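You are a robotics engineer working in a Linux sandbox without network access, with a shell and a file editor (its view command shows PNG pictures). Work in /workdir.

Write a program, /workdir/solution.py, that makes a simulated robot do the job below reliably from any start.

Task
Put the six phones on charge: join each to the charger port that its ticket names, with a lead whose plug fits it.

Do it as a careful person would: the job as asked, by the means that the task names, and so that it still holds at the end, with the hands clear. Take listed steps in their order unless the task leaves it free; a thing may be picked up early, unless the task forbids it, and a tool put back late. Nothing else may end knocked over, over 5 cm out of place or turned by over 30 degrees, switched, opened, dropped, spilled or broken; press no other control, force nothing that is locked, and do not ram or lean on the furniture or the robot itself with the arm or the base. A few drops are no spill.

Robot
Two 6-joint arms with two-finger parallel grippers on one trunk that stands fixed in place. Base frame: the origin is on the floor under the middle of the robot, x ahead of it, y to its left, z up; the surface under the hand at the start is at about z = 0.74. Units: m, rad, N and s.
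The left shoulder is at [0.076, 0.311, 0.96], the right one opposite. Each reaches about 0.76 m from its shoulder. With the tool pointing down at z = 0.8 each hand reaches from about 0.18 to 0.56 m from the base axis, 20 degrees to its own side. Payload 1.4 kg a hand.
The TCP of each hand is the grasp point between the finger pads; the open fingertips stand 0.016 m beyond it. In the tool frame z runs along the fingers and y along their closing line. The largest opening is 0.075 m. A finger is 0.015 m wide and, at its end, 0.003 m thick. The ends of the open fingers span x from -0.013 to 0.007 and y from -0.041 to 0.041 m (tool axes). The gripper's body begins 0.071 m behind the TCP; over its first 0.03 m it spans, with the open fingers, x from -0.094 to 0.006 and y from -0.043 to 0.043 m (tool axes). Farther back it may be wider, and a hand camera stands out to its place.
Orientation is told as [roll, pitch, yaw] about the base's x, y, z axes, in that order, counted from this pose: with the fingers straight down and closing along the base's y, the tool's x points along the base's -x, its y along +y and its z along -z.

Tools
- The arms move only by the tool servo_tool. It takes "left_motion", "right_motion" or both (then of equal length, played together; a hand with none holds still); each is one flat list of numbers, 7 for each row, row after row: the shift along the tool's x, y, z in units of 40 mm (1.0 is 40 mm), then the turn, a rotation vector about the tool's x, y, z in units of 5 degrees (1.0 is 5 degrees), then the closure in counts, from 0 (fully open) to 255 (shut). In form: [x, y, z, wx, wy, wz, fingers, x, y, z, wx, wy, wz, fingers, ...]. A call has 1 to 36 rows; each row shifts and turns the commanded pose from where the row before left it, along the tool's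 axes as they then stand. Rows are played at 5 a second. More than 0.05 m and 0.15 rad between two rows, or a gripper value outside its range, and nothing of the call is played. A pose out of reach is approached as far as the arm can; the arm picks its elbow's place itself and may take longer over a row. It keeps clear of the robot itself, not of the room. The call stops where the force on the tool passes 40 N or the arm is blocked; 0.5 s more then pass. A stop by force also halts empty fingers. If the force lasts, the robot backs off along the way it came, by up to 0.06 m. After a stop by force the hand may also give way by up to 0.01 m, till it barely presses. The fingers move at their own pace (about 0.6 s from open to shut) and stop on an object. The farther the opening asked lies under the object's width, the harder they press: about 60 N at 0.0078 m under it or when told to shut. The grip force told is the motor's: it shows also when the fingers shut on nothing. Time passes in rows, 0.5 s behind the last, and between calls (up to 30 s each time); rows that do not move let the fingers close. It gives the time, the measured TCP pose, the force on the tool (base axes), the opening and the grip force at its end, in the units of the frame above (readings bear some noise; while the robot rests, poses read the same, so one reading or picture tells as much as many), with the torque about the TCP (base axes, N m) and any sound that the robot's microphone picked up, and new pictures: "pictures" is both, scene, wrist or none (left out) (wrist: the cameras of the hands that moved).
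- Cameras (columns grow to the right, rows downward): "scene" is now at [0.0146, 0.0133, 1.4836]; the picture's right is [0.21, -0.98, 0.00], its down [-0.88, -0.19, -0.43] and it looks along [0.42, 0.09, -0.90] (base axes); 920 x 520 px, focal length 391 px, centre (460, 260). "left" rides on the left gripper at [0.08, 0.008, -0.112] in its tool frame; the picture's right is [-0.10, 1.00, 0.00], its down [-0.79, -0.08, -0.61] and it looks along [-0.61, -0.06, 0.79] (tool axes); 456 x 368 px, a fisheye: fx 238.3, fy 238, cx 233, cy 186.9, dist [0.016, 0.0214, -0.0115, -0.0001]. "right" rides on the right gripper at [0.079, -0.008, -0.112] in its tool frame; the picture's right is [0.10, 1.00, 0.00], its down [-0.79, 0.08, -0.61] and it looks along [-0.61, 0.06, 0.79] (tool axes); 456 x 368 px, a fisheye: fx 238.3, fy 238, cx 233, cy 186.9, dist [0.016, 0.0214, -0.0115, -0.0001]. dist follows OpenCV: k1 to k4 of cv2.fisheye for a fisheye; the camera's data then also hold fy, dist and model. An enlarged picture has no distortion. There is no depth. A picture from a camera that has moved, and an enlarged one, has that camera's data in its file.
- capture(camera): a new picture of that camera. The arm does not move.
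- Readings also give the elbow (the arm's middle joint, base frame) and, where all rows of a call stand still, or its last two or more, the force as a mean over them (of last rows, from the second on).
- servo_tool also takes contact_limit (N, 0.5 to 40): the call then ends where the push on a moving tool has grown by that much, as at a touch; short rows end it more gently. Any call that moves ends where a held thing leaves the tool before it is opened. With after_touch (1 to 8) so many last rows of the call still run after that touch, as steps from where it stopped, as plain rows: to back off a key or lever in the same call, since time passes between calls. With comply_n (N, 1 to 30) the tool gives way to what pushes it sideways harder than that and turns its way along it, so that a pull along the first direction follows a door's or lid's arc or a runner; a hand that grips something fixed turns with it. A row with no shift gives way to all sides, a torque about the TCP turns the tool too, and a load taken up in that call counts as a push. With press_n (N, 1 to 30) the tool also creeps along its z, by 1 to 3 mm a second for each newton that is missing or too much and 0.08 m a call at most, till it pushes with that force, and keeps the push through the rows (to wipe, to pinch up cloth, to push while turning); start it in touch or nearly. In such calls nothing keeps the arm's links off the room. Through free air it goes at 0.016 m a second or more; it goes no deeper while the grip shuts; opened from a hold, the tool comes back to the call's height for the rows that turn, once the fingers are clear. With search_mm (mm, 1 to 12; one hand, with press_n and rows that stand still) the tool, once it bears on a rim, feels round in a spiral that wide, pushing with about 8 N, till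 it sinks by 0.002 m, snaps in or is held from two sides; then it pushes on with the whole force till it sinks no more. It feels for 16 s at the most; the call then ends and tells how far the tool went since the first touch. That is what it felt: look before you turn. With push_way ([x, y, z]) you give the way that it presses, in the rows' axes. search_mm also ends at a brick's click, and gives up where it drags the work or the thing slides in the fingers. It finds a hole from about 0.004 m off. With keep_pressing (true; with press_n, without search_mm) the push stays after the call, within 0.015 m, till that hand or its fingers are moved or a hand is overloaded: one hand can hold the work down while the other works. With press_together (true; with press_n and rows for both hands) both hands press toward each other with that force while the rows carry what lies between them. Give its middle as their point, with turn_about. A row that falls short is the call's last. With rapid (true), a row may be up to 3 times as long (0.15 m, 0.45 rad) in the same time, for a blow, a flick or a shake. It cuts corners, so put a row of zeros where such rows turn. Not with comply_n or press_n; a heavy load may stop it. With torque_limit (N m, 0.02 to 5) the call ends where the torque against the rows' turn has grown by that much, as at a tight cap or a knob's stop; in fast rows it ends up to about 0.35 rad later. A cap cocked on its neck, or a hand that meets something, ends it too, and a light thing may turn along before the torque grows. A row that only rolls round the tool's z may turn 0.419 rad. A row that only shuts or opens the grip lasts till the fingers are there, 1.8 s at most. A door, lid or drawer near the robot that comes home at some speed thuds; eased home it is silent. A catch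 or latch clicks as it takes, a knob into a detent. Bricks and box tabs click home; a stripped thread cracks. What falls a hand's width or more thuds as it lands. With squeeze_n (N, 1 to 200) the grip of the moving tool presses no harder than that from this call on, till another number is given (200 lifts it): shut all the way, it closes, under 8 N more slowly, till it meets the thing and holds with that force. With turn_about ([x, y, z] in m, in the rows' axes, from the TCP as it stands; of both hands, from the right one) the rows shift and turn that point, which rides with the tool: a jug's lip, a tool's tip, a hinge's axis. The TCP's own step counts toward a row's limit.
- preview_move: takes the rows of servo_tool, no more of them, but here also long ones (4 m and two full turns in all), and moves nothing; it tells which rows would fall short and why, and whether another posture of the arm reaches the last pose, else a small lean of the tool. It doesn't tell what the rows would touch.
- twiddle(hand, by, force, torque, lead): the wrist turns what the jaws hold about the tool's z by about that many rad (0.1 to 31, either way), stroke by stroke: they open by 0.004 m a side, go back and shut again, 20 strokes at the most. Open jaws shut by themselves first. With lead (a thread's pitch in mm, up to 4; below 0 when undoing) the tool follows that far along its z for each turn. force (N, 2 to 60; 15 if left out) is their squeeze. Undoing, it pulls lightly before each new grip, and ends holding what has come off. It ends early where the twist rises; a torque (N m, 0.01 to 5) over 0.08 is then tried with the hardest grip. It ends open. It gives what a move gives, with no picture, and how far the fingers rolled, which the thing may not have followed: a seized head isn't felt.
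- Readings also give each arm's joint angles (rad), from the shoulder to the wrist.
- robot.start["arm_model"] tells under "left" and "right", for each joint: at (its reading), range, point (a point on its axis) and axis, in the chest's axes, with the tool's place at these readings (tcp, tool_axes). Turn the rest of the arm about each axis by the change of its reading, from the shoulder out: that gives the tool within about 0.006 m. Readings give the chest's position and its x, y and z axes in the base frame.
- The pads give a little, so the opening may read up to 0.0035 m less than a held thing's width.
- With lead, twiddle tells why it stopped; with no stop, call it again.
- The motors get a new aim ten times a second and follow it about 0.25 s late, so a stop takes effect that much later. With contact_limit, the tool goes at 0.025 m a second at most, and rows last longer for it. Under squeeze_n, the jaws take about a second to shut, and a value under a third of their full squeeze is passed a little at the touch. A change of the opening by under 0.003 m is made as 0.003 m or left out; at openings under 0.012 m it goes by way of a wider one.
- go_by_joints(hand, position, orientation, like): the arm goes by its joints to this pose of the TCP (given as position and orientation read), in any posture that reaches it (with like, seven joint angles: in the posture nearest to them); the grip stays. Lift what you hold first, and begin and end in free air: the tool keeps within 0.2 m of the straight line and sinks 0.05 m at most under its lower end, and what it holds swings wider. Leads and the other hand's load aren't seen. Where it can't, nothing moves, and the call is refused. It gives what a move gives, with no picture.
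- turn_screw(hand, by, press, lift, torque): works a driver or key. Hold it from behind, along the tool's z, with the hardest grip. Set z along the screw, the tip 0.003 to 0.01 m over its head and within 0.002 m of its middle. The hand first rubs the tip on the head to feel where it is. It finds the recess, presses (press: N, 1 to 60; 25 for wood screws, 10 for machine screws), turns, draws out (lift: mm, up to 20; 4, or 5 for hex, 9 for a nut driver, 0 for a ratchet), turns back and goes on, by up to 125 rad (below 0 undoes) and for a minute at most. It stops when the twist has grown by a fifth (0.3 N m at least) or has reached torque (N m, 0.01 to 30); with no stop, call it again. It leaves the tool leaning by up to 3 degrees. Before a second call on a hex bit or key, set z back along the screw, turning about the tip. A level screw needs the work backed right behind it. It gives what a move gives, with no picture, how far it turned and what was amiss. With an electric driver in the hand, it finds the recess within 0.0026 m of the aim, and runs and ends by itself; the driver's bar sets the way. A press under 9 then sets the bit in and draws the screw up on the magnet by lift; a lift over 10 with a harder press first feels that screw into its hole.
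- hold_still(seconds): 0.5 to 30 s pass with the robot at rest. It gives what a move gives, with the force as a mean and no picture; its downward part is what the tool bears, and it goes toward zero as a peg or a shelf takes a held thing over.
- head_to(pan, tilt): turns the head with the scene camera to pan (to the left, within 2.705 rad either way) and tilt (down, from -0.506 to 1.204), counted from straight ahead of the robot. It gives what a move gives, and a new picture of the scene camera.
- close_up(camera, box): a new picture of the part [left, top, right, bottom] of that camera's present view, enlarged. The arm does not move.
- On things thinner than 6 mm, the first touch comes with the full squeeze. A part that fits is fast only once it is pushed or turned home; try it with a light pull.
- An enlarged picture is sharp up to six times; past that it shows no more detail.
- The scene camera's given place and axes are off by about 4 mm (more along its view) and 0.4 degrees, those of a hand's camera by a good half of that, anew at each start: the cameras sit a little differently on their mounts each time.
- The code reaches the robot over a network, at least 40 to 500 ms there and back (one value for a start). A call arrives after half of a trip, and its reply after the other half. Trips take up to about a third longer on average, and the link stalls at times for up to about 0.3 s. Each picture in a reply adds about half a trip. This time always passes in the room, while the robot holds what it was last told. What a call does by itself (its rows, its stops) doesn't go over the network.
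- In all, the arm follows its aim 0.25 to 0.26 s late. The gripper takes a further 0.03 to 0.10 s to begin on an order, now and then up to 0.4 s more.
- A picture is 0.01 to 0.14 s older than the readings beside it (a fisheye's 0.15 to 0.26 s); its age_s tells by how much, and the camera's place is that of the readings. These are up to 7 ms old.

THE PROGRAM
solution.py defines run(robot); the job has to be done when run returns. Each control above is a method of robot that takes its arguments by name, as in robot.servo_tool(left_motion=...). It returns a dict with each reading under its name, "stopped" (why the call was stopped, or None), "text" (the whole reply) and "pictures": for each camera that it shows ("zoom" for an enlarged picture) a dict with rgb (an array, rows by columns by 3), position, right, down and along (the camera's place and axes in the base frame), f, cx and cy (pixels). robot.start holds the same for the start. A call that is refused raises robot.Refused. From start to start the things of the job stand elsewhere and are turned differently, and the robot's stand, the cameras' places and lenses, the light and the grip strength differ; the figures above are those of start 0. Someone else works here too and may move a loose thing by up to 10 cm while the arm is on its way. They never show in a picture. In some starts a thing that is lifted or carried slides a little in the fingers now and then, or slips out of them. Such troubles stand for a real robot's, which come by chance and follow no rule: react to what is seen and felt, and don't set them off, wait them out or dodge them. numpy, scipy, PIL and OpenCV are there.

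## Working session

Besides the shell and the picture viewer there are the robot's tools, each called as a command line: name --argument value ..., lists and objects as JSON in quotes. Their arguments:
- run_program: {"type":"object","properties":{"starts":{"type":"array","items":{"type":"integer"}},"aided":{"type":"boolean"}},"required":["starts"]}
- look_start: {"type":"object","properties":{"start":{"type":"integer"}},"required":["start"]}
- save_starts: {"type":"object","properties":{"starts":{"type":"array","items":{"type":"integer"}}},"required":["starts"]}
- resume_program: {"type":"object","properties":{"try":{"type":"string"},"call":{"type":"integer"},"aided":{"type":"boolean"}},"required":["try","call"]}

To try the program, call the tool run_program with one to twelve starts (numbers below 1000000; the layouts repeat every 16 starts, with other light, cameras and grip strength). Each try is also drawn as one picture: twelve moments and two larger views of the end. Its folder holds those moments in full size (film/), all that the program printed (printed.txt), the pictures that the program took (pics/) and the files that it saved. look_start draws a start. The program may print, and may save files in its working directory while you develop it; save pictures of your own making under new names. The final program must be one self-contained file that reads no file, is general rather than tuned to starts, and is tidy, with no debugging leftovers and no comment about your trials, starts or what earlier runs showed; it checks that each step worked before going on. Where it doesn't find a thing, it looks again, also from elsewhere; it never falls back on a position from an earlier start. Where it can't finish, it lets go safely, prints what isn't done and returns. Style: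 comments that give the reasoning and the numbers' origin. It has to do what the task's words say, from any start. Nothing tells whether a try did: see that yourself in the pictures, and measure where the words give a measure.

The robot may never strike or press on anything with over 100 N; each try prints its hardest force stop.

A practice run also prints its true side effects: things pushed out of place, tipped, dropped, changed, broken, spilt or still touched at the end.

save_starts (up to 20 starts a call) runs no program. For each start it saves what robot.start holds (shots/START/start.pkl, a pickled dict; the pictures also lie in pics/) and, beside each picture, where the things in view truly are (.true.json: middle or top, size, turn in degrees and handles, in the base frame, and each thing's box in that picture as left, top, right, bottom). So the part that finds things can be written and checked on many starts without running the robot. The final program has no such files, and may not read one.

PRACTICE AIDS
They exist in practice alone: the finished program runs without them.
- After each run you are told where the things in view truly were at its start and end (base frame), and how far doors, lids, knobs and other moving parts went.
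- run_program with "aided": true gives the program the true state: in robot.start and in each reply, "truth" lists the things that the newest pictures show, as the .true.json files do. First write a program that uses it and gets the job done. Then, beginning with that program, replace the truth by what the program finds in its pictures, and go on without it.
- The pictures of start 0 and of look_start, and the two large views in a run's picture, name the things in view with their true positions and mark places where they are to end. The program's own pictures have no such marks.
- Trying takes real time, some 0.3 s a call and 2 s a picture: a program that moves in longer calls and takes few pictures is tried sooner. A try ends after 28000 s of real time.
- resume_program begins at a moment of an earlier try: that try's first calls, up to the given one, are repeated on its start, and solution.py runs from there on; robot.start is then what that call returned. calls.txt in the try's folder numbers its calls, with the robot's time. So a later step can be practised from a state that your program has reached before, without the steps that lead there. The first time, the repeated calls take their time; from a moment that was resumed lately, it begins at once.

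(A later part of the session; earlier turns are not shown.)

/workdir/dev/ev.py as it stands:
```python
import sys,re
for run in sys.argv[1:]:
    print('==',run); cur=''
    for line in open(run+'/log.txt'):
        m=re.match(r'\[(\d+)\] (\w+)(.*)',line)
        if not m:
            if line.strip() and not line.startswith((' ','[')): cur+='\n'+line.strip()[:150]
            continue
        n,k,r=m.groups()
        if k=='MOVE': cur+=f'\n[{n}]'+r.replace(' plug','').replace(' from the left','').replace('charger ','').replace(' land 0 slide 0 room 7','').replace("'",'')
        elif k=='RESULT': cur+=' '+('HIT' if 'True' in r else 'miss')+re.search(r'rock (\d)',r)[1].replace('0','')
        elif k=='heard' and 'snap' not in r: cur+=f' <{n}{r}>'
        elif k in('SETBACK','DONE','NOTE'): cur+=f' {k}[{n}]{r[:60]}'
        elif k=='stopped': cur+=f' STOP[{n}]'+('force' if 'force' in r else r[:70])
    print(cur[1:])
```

run_program --starts '[33,35,37,39,56,41,42,43,44,45,46,47]'

```text
start 33: the program ran to its end; ended at 1025 s after 575 calls; force stops 0; side effects: none; picture: runs/035_start33/film.png
truly, at the start (base frame, m): white lead middle [0.309, 0.044, 0.742]; white wide plug middle [0.45, 0.021, 0.744], turned -108.0 degrees; white small plug middle [0.438, -0.019, 0.744], turned -108.0 degrees; black lead middle [0.308, 0.218, 0.742]; black wide plug middle [0.422, 0.305, 0.745], turned -64.0 degrees; black pin plug middle [0.446, 0.27, 0.744], turned -62.0 degrees; yellow lead middle [0.32, -0.236, 0.743]; yellow wide plug middle [0.461, -0.241, 0.744], turned -98.0 degrees; yellow small plug middle [0.458, -0.283, 0.744], turned -100.0 degrees; teal lead middle [0.297, 0.246, 0.743]; teal wide plug middle [0.438, 0.21, 0.745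], turned -115.0 degrees; teal small plug middle [0.417, 0.169, 0.744], turned -111.0 degrees; pink lead middle [0.365, 0.107, 0.743]; pink wide plug middle [0.494, 0.176, 0.744], turned -94.0 degrees; pink small plug middle [0.492, 0.134, 0.744], turned -94.0 degrees; brown lead middle [0.295, -0.193, 0.742]
truly, at the end (base frame, m): white lead middle [0.406, -0.02, 0.751]; white wide plug middle [0.53, 0.105, 0.772], turned -90.0 degrees; white small plug middle [0.531, -0.146, 0.772], turned -90.0 degrees; black lead middle [0.426, 0.135, 0.754]; black wide plug middle [0.53, 0.003, 0.772], turned -90.0 degrees; black pin plug middle [0.535, 0.271, 0.772], turned -89.0 degrees; yellow lead middle [0.399, -0.132, 0.752]; yellow wide plug middle [0.531, -0.031, 0.772], turned -90.0 degrees; yellow small plug middle [0.531, -0.234, 0.772], turned -90.0 degrees; teal lead middle [0.47, 0.214, 0.76]; teal wide plug middle [0.53, 0.071, 0.772], turned -90.0 degrees; teal small plug middle [0.532, 0.36, 0.772], turned -90.0 degrees; pink lead middle [0.449, 0.074, 0.752]; pink wide plug middle [0.531, -0.065, 0.772], turned -90.0 degrees; pink small plug middle [0.531, 0.186, 0.772], turned -90.0 degrees; brown lead middle [0.43, -0.144, 0.755]
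T 731

start 35: the program ran to its end; ended at 912 s after 517 calls; force stops 0; side effects: none; picture: runs/035_start35/film.png
truly, at the start (base frame, m): white lead middle [0.354, 0.02, 0.744]; white wide plug middle [0.498, -0.008, 0.744], turned -109.0 degrees; white small plug middle [0.477, -0.046, 0.744], turned -106.0 degrees; black lead middle [0.358, 0.369, 0.742]; black wide plug middle [0.498, 0.394, 0.744], turned -88.0 degrees; black pin plug middle [0.504, 0.352, 0.744], turned -88.0 degrees; yellow lead middle [0.301, -0.305, 0.742]; yellow wide plug middle [0.407, -0.209, 0.744], turned -56.0 degrees; yellow small plug middle [0.431, -0.244, 0.744], turned -56.0 degrees; teal lead middle [0.331, 0.234, 0.742]; teal wide plug middle [0.469, 0.198, 0.744], turned -113.0 degrees; teal small plug middle [0.453, 0.159, 0.744], turned -113.0 degrees; pink lead middle [0.296, 0.034, 0.743]; pink wide plug middle [0.428, 0.087, 0.744], turned -77.0 degrees; pink small plug middle [0.44, 0.049, 0.744], turned -76.0 degrees; brown lead middle [0.261, -0.032, 0.742]
truly, at the end (base frame, m): white lead middle [0.477, 0.048, 0.763]; white wide plug middle [0.529, 0.106, 0.773], turned -95.0 degrees; white small plug middle [0.531, -0.145, 0.772], turned -91.0 degrees; black lead middle [0.481, 0.155, 0.764]; black wide plug middle [0.53, 0.003, 0.772], turned -92.0 degrees; black pin plug middle [0.534, 0.272, 0.772], turned -90.0 degrees; yellow lead middle [0.399, -0.134, 0.751]; yellow wide plug middle [0.53, -0.031, 0.772], turned -90.0 degrees; yellow small plug middle [0.531, -0.234, 0.772], turned -90.0 degrees; teal lead middle [0.459, 0.215, 0.759]; teal wide plug middle [0.531, 0.071, 0.772], turned -90.0 degrees; teal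 small plug middle [0.532, 0.36, 0.772], turned -90.0 degrees; pink lead middle [0.444, 0.051, 0.754]; pink wide plug middle [0.53, -0.065, 0.772], turned -90.0 degrees; pink small plug middle [0.531, 0.185, 0.772], turned -89.0 degrees; brown lead middle [0.445, -0.115, 0.757]
T 720

start 37: the program ran to its end; ended at 1248 s after 834 calls; force stops 0; side effects: none; picture: runs/035_start37/film.png
truly, at the start (base frame, m): white lead middle [0.296, 0.008, 0.742]; white wide plug middle [0.438, 0.022, 0.744], turned -93.0 degrees; white small plug middle [0.437, -0.02, 0.744], turned -93.0 degrees; black lead middle [0.298, 0.276, 0.742]; black wide plug middle [0.416, 0.358, 0.744], turned -65.0 degrees; black pin plug middle [0.438, 0.322, 0.744], turned -63.0 degrees; yellow lead middle [0.318, -0.215, 0.743]; yellow wide plug middle [0.454, -0.248, 0.744], turned -109.0 degrees; yellow small plug middle [0.445, -0.29, 0.744], turned -114.0 degrees; teal lead middle [0.377, 0.253, 0.743]; teal wide plug middle [0.517, 0.234, 0.744], turned -103.0 degrees; teal small plug middle [0.509, 0.193, 0.744], turned -108.0 degrees; pink lead middle [0.333, 0.159, 0.742]; pink wide plug middle [0.474, 0.131, 0.744], turned -110.0 degrees; pink small plug middle [0.46, 0.091, 0.744], turned -110.0 degrees; brown lead middle [0.278, -0.153, 0.742]
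truly, at the end (base frame, m): white lead middle [0.405, -0.021, 0.753]; white wide plug middle [0.531, 0.105, 0.772], turned -90.0 degrees; white small plug middle [0.531, -0.146, 0.772], turned -90.0 degrees; black lead middle [0.421, 0.144, 0.753]; black wide plug middle [0.53, 0.003, 0.772], turned -90.0 degrees; black pin plug middle [0.535, 0.272, 0.772], turned -90.0 degrees; yellow lead middle [0.399, -0.131, 0.752]; yellow wide plug middle [0.531, -0.031, 0.772], turned -90.0 degrees; yellow small plug middle [0.531, -0.234, 0.772], turned -90.0 degrees; teal lead middle [0.416, 0.201, 0.756]; teal wide plug middle [0.529, 0.072, 0.771], turned -93.0 degrees; teal small plug middle [0.431, 0.366, 0.746], turned 142.0 degrees; pink lead middle [0.44, 0.074, 0.756]; pink wide plug middle [0.53, -0.065, 0.772], turned -91.0 degrees; pink small plug middle [0.531, 0.186, 0.772], turned -90.0 degrees; brown lead middle [0.429, -0.144, 0.755]
Not done: phone 1 from the left is not joined to charger port 2 (the teal small plug does not go into phone 1 from the left).
T 1025

start 39: the program ran to its end; ended at 1539 s after 1012 calls; force stops 0; side effects: none; picture: runs/035_start39/film.png
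truly, at the start (base frame, m): white lead middle [0.324, 0.064, 0.744]; white wide plug middle [0.455, 0.006, 0.744], turned -122.0 degrees; white small plug middle [0.433, -0.029, 0.744], turned -123.0 degrees; black lead middle [0.297, 0.249, 0.742]; black wide plug middle [0.414, 0.332, 0.744], turned -63.0 degrees; black pin plug middle [0.437, 0.297, 0.744], turned -63.0 degrees; yellow lead middle [0.317, -0.173, 0.743]; yellow wide plug middle [0.458, -0.207, 0.744], turned -112.0 degrees; yellow small plug middle [0.437, -0.247, 0.744], turned -108.0 degrees; teal lead middle [0.367, 0.109, 0.743]; teal wide plug middle [0.487, 0.187, 0.744], turned -67.0 degrees; teal small plug middle [0.505, 0.15, 0.744], turned -67.0 degrees; pink lead middle [0.311, 0.1, 0.745]; pink wide plug middle [0.447, 0.146, 0.744], turned -79.0 degrees; pink small plug middle [0.454, 0.104, 0.744], turned -78.0 degrees; brown lead middle [0.304, -0.196, 0.743]
truly, at the end (base frame, m): white lead middle [0.417, -0.032, 0.752]; white wide plug middle [0.53, 0.104, 0.772], turned -86.0 degrees; white small plug middle [0.531, -0.147, 0.772], turned -86.0 degrees; black lead middle [0.439, 0.105, 0.761]; black wide plug middle [0.53, 0.004, 0.772], turned -93.0 degrees; black pin plug middle [0.534, 0.271, 0.772], turned -90.0 degrees; yellow lead middle [0.459, -0.17, 0.762]; yellow wide plug middle [0.53, -0.032, 0.772], turned -86.0 degrees; yellow small plug middle [0.53, -0.236, 0.772], turned -80.0 degrees; teal lead middle [0.459, 0.168, 0.76]; teal wide plug middle [0.53, 0.071, 0.772], turned -90.0 degrees; teal small plug middle [0.531, 0.359, 0.772], turned -88.0 degrees; pink lead middle [0.446, 0.063, 0.769]; pink wide plug middle [0.53, -0.065, 0.772], turned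 -91.0 degrees; pink small plug middle [0.531, 0.185, 0.772], turned -87.0 degrees; brown lead middle [0.462, -0.14, 0.756]
T 1510

start 56: the program ran to its end; ended at 715 s after 479 calls; force stops 0; side effects: none; picture: runs/035_start56/film.png
truly, at the start (base frame, m): white lead middle [0.333, -0.013, 0.742]; white wide plug middle [0.473, 0.021, 0.744], turned -86.0 degrees; white small plug middle [0.476, -0.021, 0.744], turned -86.0 degrees; black lead middle [0.343, 0.351, 0.742]; black wide plug middle [0.483, 0.379, 0.744], turned -87.0 degrees; black pin plug middle [0.49, 0.337, 0.744], turned -87.0 degrees; yellow lead middle [0.378, -0.304, 0.742]; yellow wide plug middle [0.505, -0.237, 0.744], turned -71.0 degrees; yellow small plug middle [0.52, -0.277, 0.744], turned -71.0 degrees; teal lead middle [0.326, 0.212, 0.742]; teal wide plug middle [0.462, 0.256, 0.744], turned -81.0 degrees; teal small plug middle [0.47, 0.214, 0.744], turned -81.0 degrees; pink lead middle [0.332, 0.063, 0.742]; pink wide plug middle [0.463, 0.12, 0.744], turned -72.0 degrees; pink small plug middle [0.474, 0.079, 0.744], turned -71.0 degrees; brown lead middle [0.29, -0.102, 0.742]
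truly, at the end (base frame, m): white lead middle [0.407, -0.012, 0.752]; white wide plug middle [0.531, 0.105, 0.772], turned -90.0 degrees; white small plug middle [0.53, -0.143, 0.772], turned -102.0 degrees; black lead middle [0.417, 0.155, 0.762]; black wide plug middle [0.53, 0.003, 0.772], turned -90.0 degrees; black pin plug middle [0.534, 0.273, 0.772], turned -91.0 degrees; yellow lead middle [0.408, -0.152, 0.751]; yellow wide plug middle [0.53, -0.031, 0.772], turned -90.0 degrees; yellow small plug middle [0.531, -0.233, 0.772], turned -90.0 degrees; teal lead middle [0.432, 0.217, 0.755]; teal wide plug middle [0.53, 0.071, 0.772], turned -91.0 degrees; teal small plug middle [0.531, 0.36, 0.772], turned -90.0 degrees; pink lead middle [0.426, 0.024, 0.758]; pink wide plug middle [0.53, -0.065, 0.772], turned -90.0 degrees; pink small plug middle [0.531, 0.186, 0.772], turned -89.0 degrees; brown lead middle [0.43, -0.143, 0.753]
T 581

start 41: the program ran to its end; ended at 1104 s after 764 calls; force stops 0; side effects: none; picture: runs/035_start41/film.png
truly, at the start (base frame, m): white lead middle [0.313, -0.098, 0.743]; white wide plug middle [0.433, -0.012, 0.744], turned -61.0 degrees; white small plug middle [0.448, -0.06, 0.744], turned -63.0 degrees; black lead middle [0.365, 0.314, 0.742]; black wide plug middle [0.492, 0.289, 0.744], turned -89.0 degrees; black pin plug middle [0.498, 0.247, 0.744], turned -89.0 degrees; yellow lead middle [0.369, -0.37, 0.742]; yellow wide plug middle [0.486, -0.287, 0.744], turned -63.0 degrees; yellow small plug middle [0.505, -0.325, 0.744], turned -63.0 degrees; teal lead middle [0.301, 0.261, 0.742]; teal wide plug middle [0.443, 0.248, 0.744], turned -104.0 degrees; teal small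 plug middle [0.434, 0.207, 0.744], turned -104.0 degrees; pink lead middle [0.345, 0.031, 0.742]; pink wide plug middle [0.454, 0.122, 0.744], turned -59.0 degrees; pink small plug middle [0.478, 0.087, 0.744], turned -59.0 degrees; brown lead middle [0.339, -0.085, 0.743]
truly, at the end (base frame, m): white lead middle [0.448, -0.063, 0.752]; white wide plug middle [0.531, 0.105, 0.772], turned -90.0 degrees; white small plug middle [0.531, -0.146, 0.772], turned -90.0 degrees; black lead middle [0.444, 0.142, 0.753]; black wide plug middle [0.53, 0.003, 0.772], turned -91.0 degrees; black pin plug middle [0.535, 0.272, 0.772], turned -90.0 degrees; yellow lead middle [0.415, -0.139, 0.751]; yellow wide plug middle [0.53, -0.031, 0.772], turned -90.0 degrees; yellow small plug middle [0.531, -0.234, 0.772], turned -90.0 degrees; teal lead middle [0.429, 0.212, 0.752]; teal wide plug middle [0.53, 0.071, 0.772], turned -90.0 degrees; teal small plug middle [0.531, 0.359, 0.772], turned -89.0 degrees; pink lead middle [0.442, 0.023, 0.756]; pink wide plug middle [0.53, -0.065, 0.772], turned -90.0 degrees; pink small plug middle [0.531, 0.185, 0.772], turned -89.0 degrees; brown lead middle [0.434, -0.146, 0.757]
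Not done: phone 6 from the left is not joined to charger port 3 (the brown wide plug is not where it was seen).
T 893

start 42: the program ran to its end; ended at 766 s after 536 calls; force stops 0; side effects: none; picture: runs/035_start42/film.png
truly, at the start (base frame, m): white lead middle [0.346, 0.031, 0.743]; white wide plug middle [0.493, 0.008, 0.744], turned -97.0 degrees; white small plug middle [0.471, -0.022, 0.744], turned -103.0 degrees; black lead middle [0.35, 0.378, 0.742]; black wide plug middle [0.482, 0.322, 0.744], turned -121.0 degrees; black pin plug middle [0.464, 0.284, 0.744], turned -121.0 degrees; yellow lead middle [0.373, -0.31, 0.742]; yellow wide plug middle [0.505, -0.253, 0.744], turned -75.0 degrees; yellow small plug middle [0.516, -0.294, 0.744], turned -75.0 degrees; teal lead middle [0.278, 0.238, 0.742]; teal wide plug middle [0.412, 0.188, 0.744], turned -119.0 degrees; teal small plug middle [0.392, 0.151, 0.744], turned -119.0 degrees; pink lead middle [0.354, 0.07, 0.743]; pink wide plug middle [0.495, 0.093, 0.744], turned -89.0 degrees; pink small plug middle [0.497, 0.052, 0.744], turned -92.0 degrees; brown lead middle [0.356, -0.227, 0.742]
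truly, at the end (base frame, m): white lead middle [0.407, -0.008, 0.751]; white wide plug middle [0.531, 0.105, 0.772], turned -90.0 degrees; white small plug middle [0.532, -0.146, 0.772], turned -90.0 degrees; black lead middle [0.427, 0.137, 0.756]; black wide plug middle [0.53, 0.003, 0.772], turned -90.0 degrees; black pin plug middle [0.535, 0.272, 0.772], turned -90.0 degrees; yellow lead middle [0.4, -0.143, 0.75]; yellow wide plug middle [0.53, -0.031, 0.772], turned -90.0 degrees; yellow small plug middle [0.531, -0.234, 0.772], turned -90.0 degrees; teal lead middle [0.432, 0.216, 0.754]; teal wide plug middle [0.53, 0.071, 0.771], turned -90.0 degrees; teal small plug middle [0.532, 0.36, 0.772], turned -90.0 degrees; pink lead middle [0.425, 0.061, 0.752]; pink wide plug middle [0.53, -0.065, 0.772], turned -90.0 degrees; pink small plug middle [0.532, 0.186, 0.772], turned -90.0 degrees; brown lead middle [0.449, -0.114, 0.76]
T 626

start 43: the program ran to its end; ended at 797 s after 507 calls; force stops 0; side effects: none; picture: runs/035_start43/film.png
truly, at the start (base frame, m): white lead middle [0.324, -0.053, 0.742]; white wide plug middle [0.461, -0.001, 0.744], turned -79.0 degrees; white small plug middle [0.463, -0.041, 0.744], turned -81.0 degrees; black lead middle [0.351, 0.432, 0.742]; black wide plug middle [0.476, 0.364, 0.744], turned -127.0 degrees; black pin plug middle [0.455, 0.327, 0.744], turned -127.0 degrees; yellow lead middle [0.374, -0.27, 0.742]; yellow wide plug middle [0.505, -0.212, 0.744], turned -74.0 degrees; yellow small plug middle [0.517, -0.252, 0.744], turned -74.0 degrees; teal lead middle [0.298, 0.17, 0.742]; teal wide plug middle [0.433, 0.217, 0.744], turned -79.0 degrees; teal small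 plug middle [0.442, 0.176, 0.744], turned -79.0 degrees; pink lead middle [0.384, 0.128, 0.742]; pink wide plug middle [0.517, 0.176, 0.744], turned -116.0 degrees; pink small plug middle [0.499, 0.138, 0.744], turned -116.0 degrees; brown lead middle [0.308, -0.093, 0.744]
truly, at the end (base frame, m): white lead middle [0.406, -0.021, 0.751]; white wide plug middle [0.531, 0.105, 0.772], turned -90.0 degrees; white small plug middle [0.531, -0.146, 0.772], turned -90.0 degrees; black lead middle [0.417, 0.142, 0.763]; black wide plug middle [0.53, 0.003, 0.772], turned -90.0 degrees; black pin plug middle [0.535, 0.272, 0.772], turned 90.0 degrees; yellow lead middle [0.409, -0.154, 0.75]; yellow wide plug middle [0.53, -0.031, 0.772], turned -90.0 degrees; yellow small plug middle [0.531, -0.234, 0.772], turned -90.0 degrees; teal lead middle [0.43, 0.199, 0.757]; teal wide plug middle [0.53, 0.071, 0.772], turned -90.0 degrees; teal small plug middle [0.531, 0.36, 0.772], turned -90.0 degrees; pink lead middle [0.437, 0.072, 0.757]; pink wide plug middle [0.53, -0.065, 0.772], turned -91.0 degrees; pink small plug middle [0.532, 0.185, 0.771], turned -90.0 degrees; brown lead middle [0.43, -0.146, 0.751]
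T 609

start 44: the program ran to its end; ended at 873 s after 592 calls; force stops 0; side effects: none; picture: runs/035_start44/film.png
truly, at the start (base frame, m): white lead middle [0.379, -0.156, 0.743]; white wide plug middle [0.505, -0.099, 0.744], turned -72.0 degrees; white small plug middle [0.519, -0.139, 0.744], turned -72.0 degrees; black lead middle [0.33, 0.277, 0.742]; black wide plug middle [0.461, 0.33, 0.744], turned -77.0 degrees; black pin plug middle [0.478, 0.292, 0.744], turned -76.0 degrees; yellow lead middle [0.368, -0.276, 0.742]; yellow wide plug middle [0.487, -0.196, 0.744], turned -65.0 degrees; yellow small plug middle [0.506, -0.234, 0.744], turned -65.0 degrees; teal lead middle [0.335, 0.224, 0.743]; teal wide plug middle [0.477, 0.209, 0.744], turned -104.0 degrees; teal small plug middle [0.468, 0.168, 0.744], turned -105.0 degrees; pink lead middle [0.344, 0.103, 0.742]; pink wide plug middle [0.486, 0.116, 0.744], turned -93.0 degrees; pink small plug middle [0.485, 0.074, 0.744], turned -93.0 degrees; brown lead middle [0.293, -0.069, 0.742]
truly, at the end (base frame, m): white lead middle [0.41, -0.001, 0.752]; white wide plug middle [0.531, 0.105, 0.772], turned -90.0 degrees; white small plug middle [0.531, -0.146, 0.772], turned -90.0 degrees; black lead middle [0.424, 0.142, 0.753]; black wide plug middle [0.53, 0.003, 0.772], turned -90.0 degrees; black pin plug middle [0.535, 0.272, 0.772], turned -90.0 degrees; yellow lead middle [0.41, -0.155, 0.749]; yellow wide plug middle [0.531, -0.031, 0.772], turned -90.0 degrees; yellow small plug middle [0.532, -0.234, 0.772], turned -90.0 degrees; teal lead middle [0.439, 0.207, 0.756]; teal wide plug middle [0.531, 0.071, 0.772], turned -90.0 degrees; teal small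 plug middle [0.531, 0.359, 0.772], turned -90.0 degrees; pink lead middle [0.426, 0.086, 0.752]; pink wide plug middle [0.53, -0.065, 0.772], turned -90.0 degrees; pink small plug middle [0.531, 0.186, 0.772], turned -90.0 degrees; brown lead middle [0.431, -0.141, 0.752]
T 701

start 45: the program ran to its end; ended at 709 s after 487 calls; force stops 0; side effects: none; picture: runs/035_start45/film.png
truly, at the start (base frame, m): white lead middle [0.296, -0.05, 0.742]; white wide plug middle [0.435, -0.016, 0.744], turned -85.0 degrees; white small plug middle [0.439, -0.058, 0.744], turned -85.0 degrees; black lead middle [0.276, 0.336, 0.742]; black wide plug middle [0.409, 0.284, 0.744], turned -120.0 degrees; black pin plug middle [0.392, 0.245, 0.744], turned -120.0 degrees; yellow lead middle [0.376, -0.353, 0.742]; yellow wide plug middle [0.502, -0.285, 0.744], turned -71.0 degrees; yellow small plug middle [0.517, -0.325, 0.744], turned -71.0 degrees; teal lead middle [0.377, 0.2, 0.742]; teal wide plug middle [0.512, 0.248, 0.744], turned -79.0 degrees; teal small plug middle [0.52, 0.206, 0.744], turned -79.0 degrees; pink lead middle [0.319, 0.078, 0.742]; pink wide plug middle [0.462, 0.069, 0.744], turned -102.0 degrees; pink small plug middle [0.454, 0.028, 0.744], turned -102.0 degrees; brown lead middle [0.388, -0.228, 0.742]
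truly, at the end (base frame, m): white lead middle [0.405, -0.024, 0.754]; white wide plug middle [0.531, 0.105, 0.772], turned -90.0 degrees; white small plug middle [0.531, -0.146, 0.772], turned -90.0 degrees; black lead middle [0.427, 0.135, 0.754]; black wide plug middle [0.53, 0.003, 0.772], turned -90.0 degrees; black pin plug middle [0.535, 0.272, 0.772], turned -90.0 degrees; yellow lead middle [0.419, -0.143, 0.756]; yellow wide plug middle [0.53, -0.031, 0.772], turned -89.0 degrees; yellow small plug middle [0.531, -0.234, 0.772], turned -90.0 degrees; teal lead middle [0.435, 0.214, 0.752]; teal wide plug middle [0.53, 0.071, 0.772], turned -90.0 degrees; teal small plug middle [0.532, 0.36, 0.772], turned -90.0 degrees; pink lead middle [0.425, 0.059, 0.751]; pink wide plug middle [0.53, -0.065, 0.772], turned -90.0 degrees; pink small plug middle [0.531, 0.186, 0.772], turned -90.0 degrees; brown lead middle [0.446, -0.144, 0.757]
T 558

start 46: the program ran to its end; ended at 838 s after 524 calls; force stops 0; side effects: none; picture: runs/035_start46/film.png
truly, at the start (base frame, m): white lead middle [0.277, -0.007, 0.742]; white wide plug middle [0.417, 0.018, 0.744], turned -88.0 degrees; white small plug middle [0.42, -0.024, 0.744], turned -88.0 degrees; black lead middle [0.276, 0.271, 0.743]; black wide plug middle [0.409, 0.336, 0.744], turned -76.0 degrees; black pin plug middle [0.415, 0.294, 0.744], turned -70.0 degrees; yellow lead middle [0.328, -0.378, 0.742]; yellow wide plug middle [0.428, -0.276, 0.744], turned -53.0 degrees; yellow small plug middle [0.454, -0.309, 0.744], turned -53.0 degrees; teal lead middle [0.31, 0.264, 0.743]; teal wide plug middle [0.435, 0.197, 0.744], turned -123.0 degrees; teal small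 plug middle [0.411, 0.162, 0.744], turned -128.0 degrees; pink lead middle [0.361, 0.067, 0.742]; pink wide plug middle [0.5, 0.038, 0.744], turned -110.0 degrees; pink small plug middle [0.486, -0.002, 0.744], turned -110.0 degrees; brown lead middle [0.312, -0.179, 0.742]
truly, at the end (base frame, m): white lead middle [0.406, -0.012, 0.751]; white wide plug middle [0.531, 0.105, 0.772], turned -90.0 degrees; white small plug middle [0.531, -0.145, 0.772], turned -90.0 degrees; black lead middle [0.459, 0.137, 0.767]; black wide plug middle [0.53, 0.003, 0.772], turned -90.0 degrees; black pin plug middle [0.535, 0.272, 0.772], turned -90.0 degrees; yellow lead middle [0.4, -0.142, 0.751]; yellow wide plug middle [0.531, -0.031, 0.772], turned -90.0 degrees; yellow small plug middle [0.532, -0.234, 0.772], turned -90.0 degrees; teal lead middle [0.469, 0.192, 0.766]; teal wide plug middle [0.531, 0.071, 0.772], turned -90.0 degrees; teal small plug middle [0.531, 0.359, 0.772], turned -88.0 degrees; pink lead middle [0.427, 0.063, 0.751]; pink wide plug middle [0.531, -0.065, 0.772], turned -90.0 degrees; pink small plug middle [0.532, 0.186, 0.772], turned -90.0 degrees; brown lead middle [0.429, -0.144, 0.754]
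T 639

start 47: the program ran to its end; ended at 781 s after 514 calls; force stops 0; side effects: none; picture: runs/035_start47/film.png
truly, at the start (base frame, m): white lead middle [0.301, 0.007, 0.743]; white wide plug middle [0.446, 0.004, 0.744], turned -97.0 degrees; white small plug middle [0.435, -0.032, 0.744], turned -90.0 degrees; black lead middle [0.355, 0.33, 0.742]; black wide plug middle [0.498, 0.341, 0.744], turned -94.0 degrees; black pin plug middle [0.499, 0.298, 0.744], turned -94.0 degrees; yellow lead middle [0.295, -0.348, 0.742]; yellow wide plug middle [0.401, -0.251, 0.744], turned -56.0 degrees; yellow small plug middle [0.425, -0.286, 0.744], turned -56.0 degrees; teal lead middle [0.313, 0.243, 0.742]; teal wide plug middle [0.456, 0.228, 0.744], turned -104.0 degrees; teal small plug middle [0.446, 0.187, 0.744], turned -105.0 degrees; pink lead middle [0.312, 0.041, 0.742]; pink wide plug middle [0.445, 0.104, 0.744], turned -67.0 degrees; pink small plug middle [0.45, 0.06, 0.744], turned -69.0 degrees; brown lead middle [0.308, -0.181, 0.742]
truly, at the end (base frame, m): white lead middle [0.406, -0.018, 0.751]; white wide plug middle [0.531, 0.105, 0.772], turned -90.0 degrees; white small plug middle [0.531, -0.146, 0.772], turned -90.0 degrees; black lead middle [0.431, 0.137, 0.753]; black wide plug middle [0.53, 0.003, 0.772], turned -90.0 degrees; black pin plug middle [0.535, 0.271, 0.772], turned -90.0 degrees; yellow lead middle [0.399, -0.135, 0.753]; yellow wide plug middle [0.531, -0.031, 0.772], turned -90.0 degrees; yellow small plug middle [0.531, -0.234, 0.772], turned -90.0 degrees; teal lead middle [0.433, 0.214, 0.753]; teal wide plug middle [0.531, 0.071, 0.772], turned -90.0 degrees; teal small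 plug middle [0.532, 0.36, 0.772], turned -90.0 degrees; pink lead middle [0.422, 0.061, 0.754]; pink wide plug middle [0.531, -0.065, 0.772], turned -90.0 degrees; pink small plug middle [0.531, 0.186, 0.772], turned -90.0 degrees; brown lead middle [0.429, -0.146, 0.754]
T 615
```

```bash
cd /workdir; python3 dev/ev.py runs/035_start37 | cut -c1-220 | tail -50
```

```text
== runs/035_start37
[47] teal wide [-28. 214.] -12 port 2 [l] q1.48   HIT
[83] teal small [-34. 167.] 17 phone 1 [l] q1.49   HIT
[120] black pin [-103.  296.] 61 phone 2 [l] q1.47 land 0 slide 0 room -2   NOTE[120] tow left [-153.  219.] [-60. -46.] NOTE[127] tow grip 2.7
[136] black wide [-130.  334.] 34 port 4 [l] q1.46   HIT
[172] black pin [-123.  259.] 53 phone 2 [l] q1.41 land 0 slide 38 room -2   <185 pop> STOP[204]: stopped in row 11 (left hand): the arm was blocked; the commanded po STOP[205]: stopped in row 11 (left hand): the arm was
[215] teal small [-23. 382.] 127 phone 1 [l] q0.93 REVERSED HOLD2
[238] teal small [-120.  357.] 143 phone 1 [l] q1.39 REVERSED  SETBACK[242] the teal small plug is not where it was seen
[249] pink wide [-72. 111.] -10 port 6 [l] q1.49   HIT
[283] pink small [-56.  37.] 23 phone 3 [l, r] q1.50 land -15 slide 3 room 7   HIT
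[323] white small [-107.  -39.] -2 phone 4 [l, r] q1.47 land 0 slide 5 room 7   HIT
[362] white wide [-107.    3.] -2 port 1 [l, r] q1.29 land -6 slide 26 room 7   HIT
[402] yellow wide [ -91. -266.] -20 port 5 [r] q1.49   HIT
[435] yellow small [ -99. -308.] -25 phone 5 [r] q1.50   HIT
[472] brown pin [-122. -163.] 16 phone 6 [r] q1.49 land 0 slide 5 room 7   HIT
[505] brown wide [-133. -122.] 12 port 3 [l, r] q1.19 land -30 slide 39 room 7   HIT
[541] teal small [-120.  356.] 137 phone 1 [l] q1.42 REVERSED  SETBACK[545] the teal small plug is not where it was seen
[552] teal small [-120.  356.] 137 phone 1 [l] q1.41 REVERSED  NOTE[552] tow left [-102.  340.] [ 38. -35.] NOTE[559] tow grip 3.1
[568] teal small [-84. 324.] 148 phone 1 [l] q1.47 REVERSED  SETBACK[574] the teal small plug is not where it was seen
[581] teal small [-84. 324.] 148 phone 1 [l] q1.47 REVERSED 
[604] teal small [-117.  292.] 123 phone 1 [l] q1.39 REVERSED  NOTE[604] tow left [-104.  272.] [ 22. -34.] NOTE[611] tow grip 2.7
[620] teal small [-95. 271.] 121 phone 1 [l] q1.44 REVERSED 
[643] teal small [-116.  231.] 112 phone 1 [l] q1.47 REVERSED 
[666] teal small [-155.  235.] 117 phone 1 [l] q1.48 REVERSED  NOTE[666] tow left [-145.  213.] [ 14. -29.] STOP[673]: stopped in row 1 (left hand): the held thing left the tool; the comm NOTE[673] tow grip 2.7
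[682] teal small [-136.  226.] 111 phone 1 [l] q1.45 REVERSED 
[705] teal small [-152.  201.] 104 phone 1 [l] q1.32 REVERSED  NOTE[712] propped 3.0
[727] teal small [-117.  217.] 83 phone 1 [l] q1.25 land 12 slide 0 room 7   NOTE[736] propped 7.7 miss miss miss miss SETBACK[823] the teal small plug does not go into phone 1 from the left DONE[834] 11
```

```bash
cd /workdir && python3 dev/ev.py runs/035_start41 | cut -c1-220 | tail -50
```

```text
== runs/035_start41
[47] yellow wide [ -59. -308.] 26 port 5 [r] q1.48   HIT
[82] yellow small [ -37. -337.] -30 phone 5 [r] q1.50   HIT
[120] brown wide [-56. -92.] 2 port 3 [l, r] q1.50   HIT
[153] brown pin [ -62. -174.] -8 phone 6 [r] q1.50   STOP[176]: stopped in row 12 (right hand): the arm was blocked; the commanded p HIT3
[186] pink wide [-90.  99.] 31 port 6 [l, r] q1.50   HIT
[220] pink small [-66.  64.] 38 phone 3 [l, r] q1.50   HIT
[260] white small [-85. -41.] 46 phone 4 [l, r] q0.83 land 0 slide 0 room -2   NOTE[260] tow right [-144. -117.] [ 19. -78.] NOTE[267] tow grip 2.3 <268 pop> NOTE[276] lost charger port 3 brown wide plug
[276] brown wide [-37.  -7.] 48 port 3 [l, r] q1.09  HOLD5 NOTE[283] propped 7.2 SETBACK[290] the brown wide plug sits badly in the fingers
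[301] brown wide [-83.  34.] 7 port 3 [l, r] q1.45   SETBACK[315] the brown wide plug is on its side or has slipped
[326] white wide [-83. -51.] 61 port 1 [r] q1.20 land 21 slide 0 room 2   NOTE[340] handed over
[351] white small [-72.   9.] 56 phone 4 [l, r] q1.46   HIT
[389] white wide [-134.   78.] 71 port 1 [l, r] q1.47   HIT
[423] teal wide [-102.  228.] -13 port 2 [l] q1.48 land 15 slide 7 room 7   HIT
[466] teal small [-86. 185.] 53 phone 1 [l] q1.50   HIT
[503] black wide [-53. 268.] 2 port 4 [l] q1.48   HIT
[541] black pin [-26. 225.] 75 phone 2 [l] q1.36  HOLD5 SETBACK[556] the black pin plug sits badly in the fingers
[567] black pin [-110.  287.] 60 phone 2 [l] q1.37 land 3 slide 0 room -2   HIT
[601] brown wide [-99.   4.] 10 port 3 [l, r] q0.75 land 3 slide 16 room 4   SETBACK[618] the brown wide plug is on its side or has slipped
[629] brown wide [-136.   24.] 10 port 3 [l, r] q0.56 land 21 slide 0 room 5   NOTE[638] propped 4.1 SETBACK[644] the brown wide plug is on its side or has slipped
[655] brown wide [-99.  -4.] -9 port 3 [l, r] q0.52 land 12 slide 12 room 5   SETBACK[659] the brown wide plug is not where it was seen
[666] brown wide [-99.  -4.] -9 port 3 [l, r] q0.51 land 12 slide 12 room 5   SETBACK[675] the brown wide plug is not where it was seen
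[682] brown wide [-99.  -4.] -9 port 3 [l, r] q0.51 land 6 slide 12 room 5   SETBACK[686] the brown wide plug is not where it was seen
[693] brown wide [-99.  -4.] -9 port 3 [l, r] q0.51 land 6 slide 12 room 5   SETBACK[697] the brown wide plug is not where it was seen
[704] brown wide [-99.  -4.] -9 port 3 [l, r] q0.51 land 6 slide 12 room 5   SETBACK[708] the brown wide plug is not where it was seen
[715] brown wide [-99.  -4.] -9 port 3 [l, r] q0.51 land 6 slide 12 room 5   SETBACK[724] the brown wide plug is not where it was seen
[731] brown wide [-99.  -4.] -9 port 3 [l, r] q0.51 land 6 slide 12 room 5   SETBACK[735] the brown wide plug is not where it was seen
[742] brown wide [-99.  -4.] -9 port 3 [l, r] q0.51 land 6 slide 12 room 5   SETBACK[746] the brown wide plug is not where it was seen
[753] brown wide [-99.  -4.] -9 port 3 [l, r] q0.51 land 6 slide 12 room 5   SETBACK[757] the brown wide plug is not where it was seen DONE[764] 11
```

```bash
cd /workdir && cat src/g_hand.py
```

```text
# ---------------------------------------------------------------- handling a plug

CLEAR = 110.0    # height of the TCP on its way across the table
CARRY = 70.0     # and with a plug, so as to lift little of the lead
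SPARE = 14.0     # the fingers come down open by this much more than what they are to take
CORD = 4.0       # a cord's thickness
LOOK = 13.0      # at this height the fingertips are just over the plugs on the mat
PLOUGH = 5.0     # at this height the fingertips pass over a cord on the mat, where lower down they would drag it
RUB = 3.5        # N, the push under which the tip is rubbed over a port
JAB = 7.0        # N more after each stroke, so that a tip which has caught goes in before it is rubbed out again
HOME = 21.0      # N, the push that seats every kind of plug; from about 26 N the arm counts as blocked
# The pads fix a plug sideways. The mat gives its height and pitch at the grasp, but it may slide later.
AT_GRASP = spread((4, 0.3, 1.2), (3, 3, 1.5))
AFTER_CARRYING = spread((3, 0.3, 2.5), (3, 5, 1.5))


def swung(pose, point, turn):
    """A pose turned about a point."""
    return rigid(point) @ turn @ rigid(-point) @ pose


def raised(pose, height):
    return rigid(Z * (height - pose[2, 3])) @ pose


class Hand(Arm):
    """An arm at work: picks a plug off the mat, keeps track of how it sits, and plugs it in."""

    def __init__(self, robot, side):
        super().__init__(robot, side)
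        self.station = None
        self.eye = None      # where the head camera is
        self.mat = None      # the mat's colour in this hand's camera
        self.plug = None     # what the fingers hold, its pose in the camera's frame
        self.grasped = None  # that pose as it was at the grasp

    def calibrate(self, head):
        """Look at the station from all round, so that the filter learns the arm's errors. The first look takes
        in a phone, as the charger's row of ports fits just as well when it is shifted by one."""
        def sees_station(place, yaw, aim, width=240):
            self.move(hand_pose(mirror * place, self.sign * yaw * DEG, TILT))
            return self.locate(self.look(mirror * (10, aim, 35), width), self.station, least_share=0.8)

        def sees_fingertips(place):
            if not sees_station(place, 0, 0):
                return False
            view = self.look(carry(self.pose, (0, 0, 10)), 110)
            self.locate(view, self.station)
            return self.find_fingertips(view)

        self.station, self.foot, self.eye = head.station, head.correction, head.overview.pose[:3, 3]
        mirror = np.array([1, self.sign, 1])
        for y in (125, 200, 90, 260):
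            self.forget()
            self.move(hand_pose(mirror * (-150, 200, 130), 0, TILT), hold=0)
            if (sees_station((-120, y, 80), 0, y, 300)
                    and any(sees_fingertips(place) for place in ((-50, 0, 56), (-44, 17, 54), (-52, 34, 60)))
                    and sees_station((-60, 250, 60), 0, 250)
                    and sees_station((-140, 200, 60), -35, 60)
                    and sees_station((-130, 60, 60), 35, 170)):
                break
        else:
            raise Setback(f"the {self.side} hand's camera does not find the station")
        # The mat is what is grey under the hand; leads cover a good part of it.
        view = self.look(mirror * (10, 170, 35), 240)
        level = self.pose @ rigid(turn=FINGERS_DOWN) @ turned(Y, TILT)
        under = carry(level, lattice(np.arange(80), np.arange(-60, 60), 0))
        colours = flatten([view], under * (1, 1, 0)).reshape(-1, 3)
        colours = colours[colours.any(1)]
        tint = np.abs(colours @ OPPONENTS) / colours.mean(1)
        self.mat = np.median(colours[tint <= max(0.2, np.percentile(tint, 20))], axis=0)
        DBG('mat', self.mat)

    def can_grasp(self, tool):
        return all(self.reaches(raised(tool, height)) for height in (15, CARRY))

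    def can_serve(self, port):
        return self.reaches(grasp_pose(rigid(port.place + (-18, 0, -4))))

    def hover(self, goal, opening, height):
        """Come from the side to a height above a pose, and take the bearings there."""
        self.park()
        self.closure = 255 * (1 - opening / FULL_OPENING)
        self.move(raised(goal, CLEAR), raised(goal, height))
        ahead = carry(goal, FINGERTIP) * (1, 1, 0) + (50, 0, 30)
        self.locate(self.look(ahead, 260), self.station)

    def find(self, plug, error, maybe_propped=False):
        """Correct a plug's pose, which may be off by some mm, with the hand's camera. The head camera
        takes it to lie flat, but other cords may prop up all of it, or its tail, along that line of sight."""
        view = self.look(plug.middle, 70)
        sight = (self.eye - plug.middle) @ plug.pose[:3, :3] / (self.eye - plug.middle)[2]
        ways = block_diag([sight], [np.cross(sight, X) / plug.shape.length, X * DEG])

        def fit(*propped):  # mm of the whole, mm more of the tail, degrees of roll
            doubt = spread((error, error, 1.2), (3, 3, 5)) + any(propped) * ways.T @ np.diag([2, 3, 10]) ** 2 @ ways
            pose, _, share = fit_plug(view, self.mat, plug.colour, plug.kind, plug.pose @ motion(propped @ ways), doubt,
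                                      (2 * error, 1.3 * error, 0.7 * error, 1, 0.6), self.fingers())
            return share - 0.12 * any(propped), pose

        fits = [fit(0, 0, 0)]
        if maybe_propped and fits[0][0] < 0.7:
            fits += [fit(whole, tail, roll) for whole, tail, roll in product((0, 4, 9), (-4, 0, 6, 12), (0, -20, 20))
                     if whole + tail >= 0]
        share, pose = max(fits, key=lambda pair: pair[0])
        DBG('see', plug, 'share %.2f' % share, as_six(inverse(plug.pose) @ pose) / np.r_[1, 1, 1, [DEG] * 3], 'first %.2f' % fits[0][0])
        SHOW('seen', view, pose, plug)
        if share < 0.35:
            raise Setback(f"the {plug} is not where it was seen")
        plug.pose = pose

    def land(self, goal):
        """Bring the fingertips down. Where they are to be on the mat, touching it gets their height right."""
        if carry(goal, FINGERTIP)[2] > 1:
            DBG('NOTE propped', carry(goal, FINGERTIP)[2].round(1))
            self.move(goal, speed=8)
        else:
            self.move(rigid(-2 * Z) @ goal, speed=8, hold=0)
            self.press(rigid(-2 * Z) @ goal, FINGERTIP, [-2 * Z], hold=2)
        DBG('down', as_six(inverse(goal) @ self.pose) / np.r_[1, 1, 1, [DEG] * 3], 'z', carry(self.pose, FINGERTIP)[2])

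    def pick(self, plug, landing, slide):
        """Take a plug off the mat. To get past other cords the fingers may land so far ahead of their
        place and plough to it, and then slide the plug back by so much before they lift it."""
        self.hover(plug.grasp(landing), plug.shape.width + SPARE, 52)
        self.find(plug, 3, maybe_propped=True)
        self.move(rigid(LOOK * Z) @ plug.grasp(landing))
        self.find(plug, 1.5)
        self.move(rigid(LOOK * Z) @ plug.grasp(landing))
        if landing:
            self.move(rigid(PLOUGH * Z) @ plug.grasp(landing), rigid(PLOUGH * Z) @ plug.grasp(), speed=8)
            self.find(plug, 3)
        self.land(plug.grasp())
        self.close_on(plug)
        self.lift(slide)

    def reseat(self, plug, port):
        """Take a plug that may have come loose in its port, and push it home again. It is not
        pulled out first, as that would drag the phone along. Returns whether it snapped in."""
        plug.pose = rigid(port.place + X * min(plug.pose[0, 3], 0))
        goal = plug.grasp()
        self.hover(goal, plug.shape.width + 9, CARRY)  # the neighbours leave no more room
        self.move(rigid(12 * Z) @ goal)
        self.locate(self.look(port.place, 230), self.station)
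        self.move(rigid(12 * Z) @ goal, goal, speed=5)
        self.close_on(plug)
        snapped = self.drive_home(port, (0, 3))
        self.let_go()
        return snapped

    def close_on(self, plug):
        shape = plug.shape
        self.grip(0)
        DBG('grip', self.opening)
        # A plug that has rolled on its side is taken all the same: laid down elsewhere, it rolls back.
        if not shape.height - 3 < self.opening < shape.width + 0.5:
            raise Setback(f"the fingers closed on something else than the {plug}")
        # The pads centre the plug and turn it into line with them; the fingertips are level with its underside.
        hand = self.pose
        spot = carry(hand, carry(inverse(hand), plug.middle) * (1, 0, 1))
        on_mat = plug.footing()[2, 3] == 0
        spot[2] = carry(hand, FINGERTIP)[2] + shape.height / 2 + on_mat * abs(plug.pitch) * shape.length / 2
        yaw = np.arctan2(-hand[0, 1], hand[1, 1])
        lying = rigid(spot) @ turned(Z, yaw) @ turned(Y, plug.pitch) @ rigid(-shape.middle)
        self.plug = Plug(plug.colour, plug.kind, inverse(self.camera(self.errors)) @ lying)
        self.grasped = self.plug.pose

    def lift(self, slide=0):
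        """See how the plug has been taken, slide it back by so much and lift it."""
        self.measure(AT_GRASP)
        self.grasped, pose = self.plug.pose, self.pose
        if slide:
            pose = rigid(PLOUGH * Z - slide * np.cross(pose[:3, 1], Z)) @ pose
            self.move(pose, speed=12, hold=0)
        self.move(raised(pose, CARRY), speed=20, hold=0)

    def tow(self, footing, shift):
        """Take a cord at a place and draw it along the mat, so that its plug trails after it."""
        goal = grasp_pose(footing)
        self.hover(goal, CORD + SPARE, 52)
        self.move(rigid(LOOK * Z) @ goal)
        self.land(goal)
        self.grip(CORD - 2)  # a light hold, about 15 N
        DBG('NOTE tow grip', self.opening)
        pose = rigid(PLOUGH * Z) @ self.pose
        self.move(pose, rigid(shift) @ pose, speed=10)
        self.grip(CORD + SPARE)

    def held(self):
        """The held plug's pose in the station frame."""
        return self.camera(self.errors) @ self.plug.pose

    def holding_at(self, pose):
        """The tool pose that puts the held plug at a pose."""
        return pose @ inverse(self.held()) @ self.pose

    def measure(self, doubt):
        """Find how the plug sits in the fingers. If it isn't as it was grasped, a knock has tipped it or the
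        cord's twist has rolled it. A pin plug is round to the touch and may sit at any roll, which doesn't matter."""
        plug, shape = self.plug, self.plug.shape
        view = self.look(carry(self.held(), shape.middle), 45)
        guess = view.pose @ self.grasped

        def fit(roll, pitch):
            start = guess @ swung(turned(X, roll * DEG), -GRIP_AT * shape.length * X, turned(Y, pitch * DEG))
            wider = doubt + spread(0, (8 * bool(roll), 0, 0))
            pose, _, share = fit_plug(view, self.mat, plug.colour, plug.kind, start, wider,
                                      (4, 2.5, 1.5, 0.8, 0.5, 0.5), self.fingers(0.1), shaded=True)
            return share - 0.1 * bool(pitch or roll and plug.kind != "pin"), pose

        rolls = (0, -22, 22, 45) if plug.kind == "pin" else (0, -12, 12, -24, 24)
        fits = [fit(roll, 0) for roll in rolls[:4 if plug.kind == "pin" else 1]]
        if max(share for share, _ in fits) < 0.75:
            fits += [fit(roll, pitch) for roll, pitch in product(rolls, (0, -10, 10, 20))]
        plug.quality, pose = max(fits, key=lambda pair: pair[0])
        DBG('in hand share %.2f' % plug.quality, as_six(inverse(guess) @ pose) / np.r_[1, 1, 1, [DEG] * 3], 'first %.2f' % fits[0][0])
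        SHOW('held', view, pose, plug)
        if plug.kind == "pin":
            pose = pose @ turned(X, -as_six(inverse(guess) @ pose)[3])
        plug.pose = inverse(view.pose) @ pose

    def tip(self, port):
        """Where the held plug's tip is, counted from a port's mouth."""
        return carry(self.held(), self.plug.shape.tip * X) - port.place

    def sight(self, port, width):
        """Take the bearings at a port, from what shows past the held plug. Returns whether the station is in place."""
        shape = self.plug.shape
        view = self.look(port.place if width > 100 else carry(self.held(), (-5, 0, 3)), width)
        both = np.array([-1, 1])
        body = corners((-shape.length - 15, 1), both * (shape.width / 2 + 1), both * (shape.height / 2 + 0.3))
        return self.locate(view, self.station, [carry(self.held(), solid) for solid in (body, shape.metal)], least=7)

    def at_port(self, port, x, y=0.0, z=0.0):
        """The tool pose that holds the plug straight with its tip so far from a port's mouth."""
        return self.holding_at(rigid(port.place + (x - self.plug.shape.tip, y, z)))

    def lean(self, goal, forces, towards=None):
        """Press with the held plug's tip."""
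        point = carry(inverse(self.pose) @ self.held(), self.plug.shape.tip * X)
        return self.press(goal, point, forces, towards)

    def scrub(self, port, half_width, top):
        """Rub the tip up the face in a zigzag under a light push, till it is read at a height. It is
        tapered, so that it drops into the mouth where it passes within a millimetre, and then stays there."""
        forward, sideways, upwards, high = RUB, {1: 0.8, -1: -0.8}, 0.0, 0
        for count, z in enumerate(np.arange(-2.6, top + 3, 0.6)):
            side = (-1) ** count
            y, force = side * half_width, np.array([forward, sideways[side], upwards])
            forces = force + np.outer((0, 0, 0.5, 1, 1, 0.5, 0), JAB * X)
            if not self.lean(self.at_port(port, 0.5, y, z), forces, self.at_port(port, 0.5, y, z + 1.5)):
                return
            tip = self.tip(port)
            DBG('scrub %.1f %.1f' % (y, z), tip, force)
            # The forces make up for the tip's friction and for what the joints' lag is off by.
            sideways[side] = np.clip(sideways[side] + 0.15 * (y - tip[1]), -2.5, 2.5)
            upwards = np.clip(upwards + 0.15 * (z - tip[2]), -2.5, 2.5)
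            forward = min(forward + 0.8 * (tip[0] < -1), 2 * RUB)
            high += tip[2] > top and z > top - 1
            if tip[0] > 4.5 or high == 2:
                return

    def push(self, port, depth, force, rock=0):
        """Push along a port, or pull, and ease off again, all in one call: a pause under load counts as blocked.
        Meanwhile the plug may be rocked about the mouth by some degrees, which frees a tip that is wedged."""
        phases = np.pad(np.arange(16 if rock else 1) * np.pi / 4, (7, 3))
        shares = np.r_[np.linspace(1 / 6, 1, 7), np.ones(len(phases) - 10), 0.7, 0.35, 0.05]
        turns = rock * DEG * (np.outer(-np.sin(phases), Y) + np.outer(np.sin(phases / 2) / 2, Z))
        goals = [swung(self.at_port(port, depth), port.place, motion(np.r_[0, 0, 0, turn])) for turn in turns]
        self.lean(goals, np.outer(force * shares, X))
        DBG('pushed', force, rock, self.tip(port))

    def drive_home(self, port, rocks):
        """Push till the port's catch snaps, which is the proof that the plug is fast, or till it
        shows that the tip is not in the mouth. Returns whether it snapped."""
        self.heard["snap"] = 0
        for count, rock in enumerate(rocks):
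            self.push(port, self.plug.shape.tip - 2, HOME + count, rock)
            if self.heard["snap"] or self.tip(port)[0] < 3.5:
                break
        DBG('RESULT', self.plug, 'rock', rock, self.tip(port), bool(self.heard["snap"]))
        return bool(self.heard["snap"])

    def back_out(self, port):
        """Draw the tip straight out: rising with it still in would lift a phone out of its cradle."""
        for pull in (3, 6, 10, 15):
            if self.tip(port)[0] > 3.5:
                self.push(port, -2, -pull, 3)
        self.move(self.at_port(port, -15, 0, -1), speed=8)

    def present(self, port):
        """Hold the plug up short of its port, and check that it sits so that the hand can take it home."""
        shape = self.plug.shape
        y = self.sign * max(self.sign * port.place[1], -30)  # the far ports are at the end of the arm's reach
        self.move(hand_pose((-105, y, CARRY), 0, 15 * DEG))
        self.jump(self.command)
        if self.opening < shape.width - 2.6:  # the pads give by about a millimetre
            raise Setback(f"the {self.plug} is on its side or has slipped")
        self.measure(AFTER_CARRYING)
        home = self.at_port(port, shape.tip)
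        top = CHARGER_TOP if port in self.station.charger else PHONE_TOP
        face = lattice(0, np.arange(-20, 21) + port.place[1], top)
        DBG('room', clearance(home, self.opening, face), 'tilt', np.arcsin(home[0, 2]) / DEG, 'roll', np.arcsin(home[2, 1]) / DEG)
        # Tilted by more than 48 degrees, the hand has its camera down among the cords.
        if not (self.plug.quality > 0.3 and 15 * DEG < np.arcsin(home[0, 2]) < 48 * DEG
                and self.reaches(home, 0.3) and clearance(home, self.opening, face) > 0):
            raise Setback(f"the {self.plug} sits badly in the fingers")

    def insert(self, port):
        """Plug in what the fingers hold. The arm bends under the push, so that a tip in the mouth is read
        a little above it; each further attempt rubs a wider band, and up to another height."""
        usual = {"wide": 0.5, "small": 0.7, "pin": 1.5}[port.kind]
        for attempt, top in enumerate(usual + np.array([0, 1.3, -0.5, 2.5])):
            self.present(port)
            self.move(self.at_port(port, -35, 0, 15), self.at_port(port, -12, 0, 0))
            self.sight(port, 230)
            self.move(self.at_port(port, -4, 1.5 * self.sign, -2.5), speed=6)
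            seen = self.sight(port, 70)
            DBG('before', self.tip(port))
            self.move(self.at_port(port, -1, 0, -3), hold=0)
            self.scrub(port, 2.5 + 0.4 * attempt, top)
            if self.drive_home(port, (0, 3, 5, 7)):
                port.colour = self.plug.colour
                self.let_go()
                return
            self.back_out(port)
            if not seen and port in self.station.phones:  # a phone that rides on its cradle's posts is shoved back in
                DBG('NOTE shove')
                self.move(self.at_port(port, -20, 8, 7), speed=8)
                self.lean(self.at_port(port, 0, 8, 7), np.outer((1, 2, 3, 4, 5, 5, 3, 0), X))
                self.move(self.at_port(port, -20, 8, 7), speed=8)
        raise Setback(f"the {self.plug} does not go into {port.name}")

    def put_down(self, spots, headings=(0, -40, 40)):
        """Lay the held plug on the mat, with the first heading and at the first spot that are within reach."""
        goals = (grasp_pose(rigid(spot + 2 * Z) @ turned(Z, angle * DEG)) for angle, spot in product(headings, spots))
        goal = next(filter(self.can_grasp, goals), None)
        if goal is not None and self.held()[2, 3] > 15:
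            back = rigid(-25 * X * (self.held()[0, 3] > -25)) @ self.pose  # it may stick in a port
            self.move(back, raised(back, CARRY), raised(goal, CARRY), goal, speed=20)
        self.let_go()

    def let_go(self):
        """Open no wider than needed, as the cradles' posts stand close by, and rise off the plug."""
        self.plug = None
        self.press(self.pose, FINGERTIP, [0 * X])
        self.grip(self.opening + 6)
        self.move(rigid((-5, 0, 30)) @ self.pose, speed=10, hold=0)

    def withdraw(self):
        """Get clear with empty fingers, from wherever the hand is."""
        self.plug = None
        if self.closure == 255:
            self.grip(self.opening + 6)
        self.play([rigid(Z * max(0, CLEAR - self.pose[2, 3]) - 10 * X) @ self.command], hold=0)
        self.grip(40)  # wide enough to drop a cord that clings
        self.park()
```

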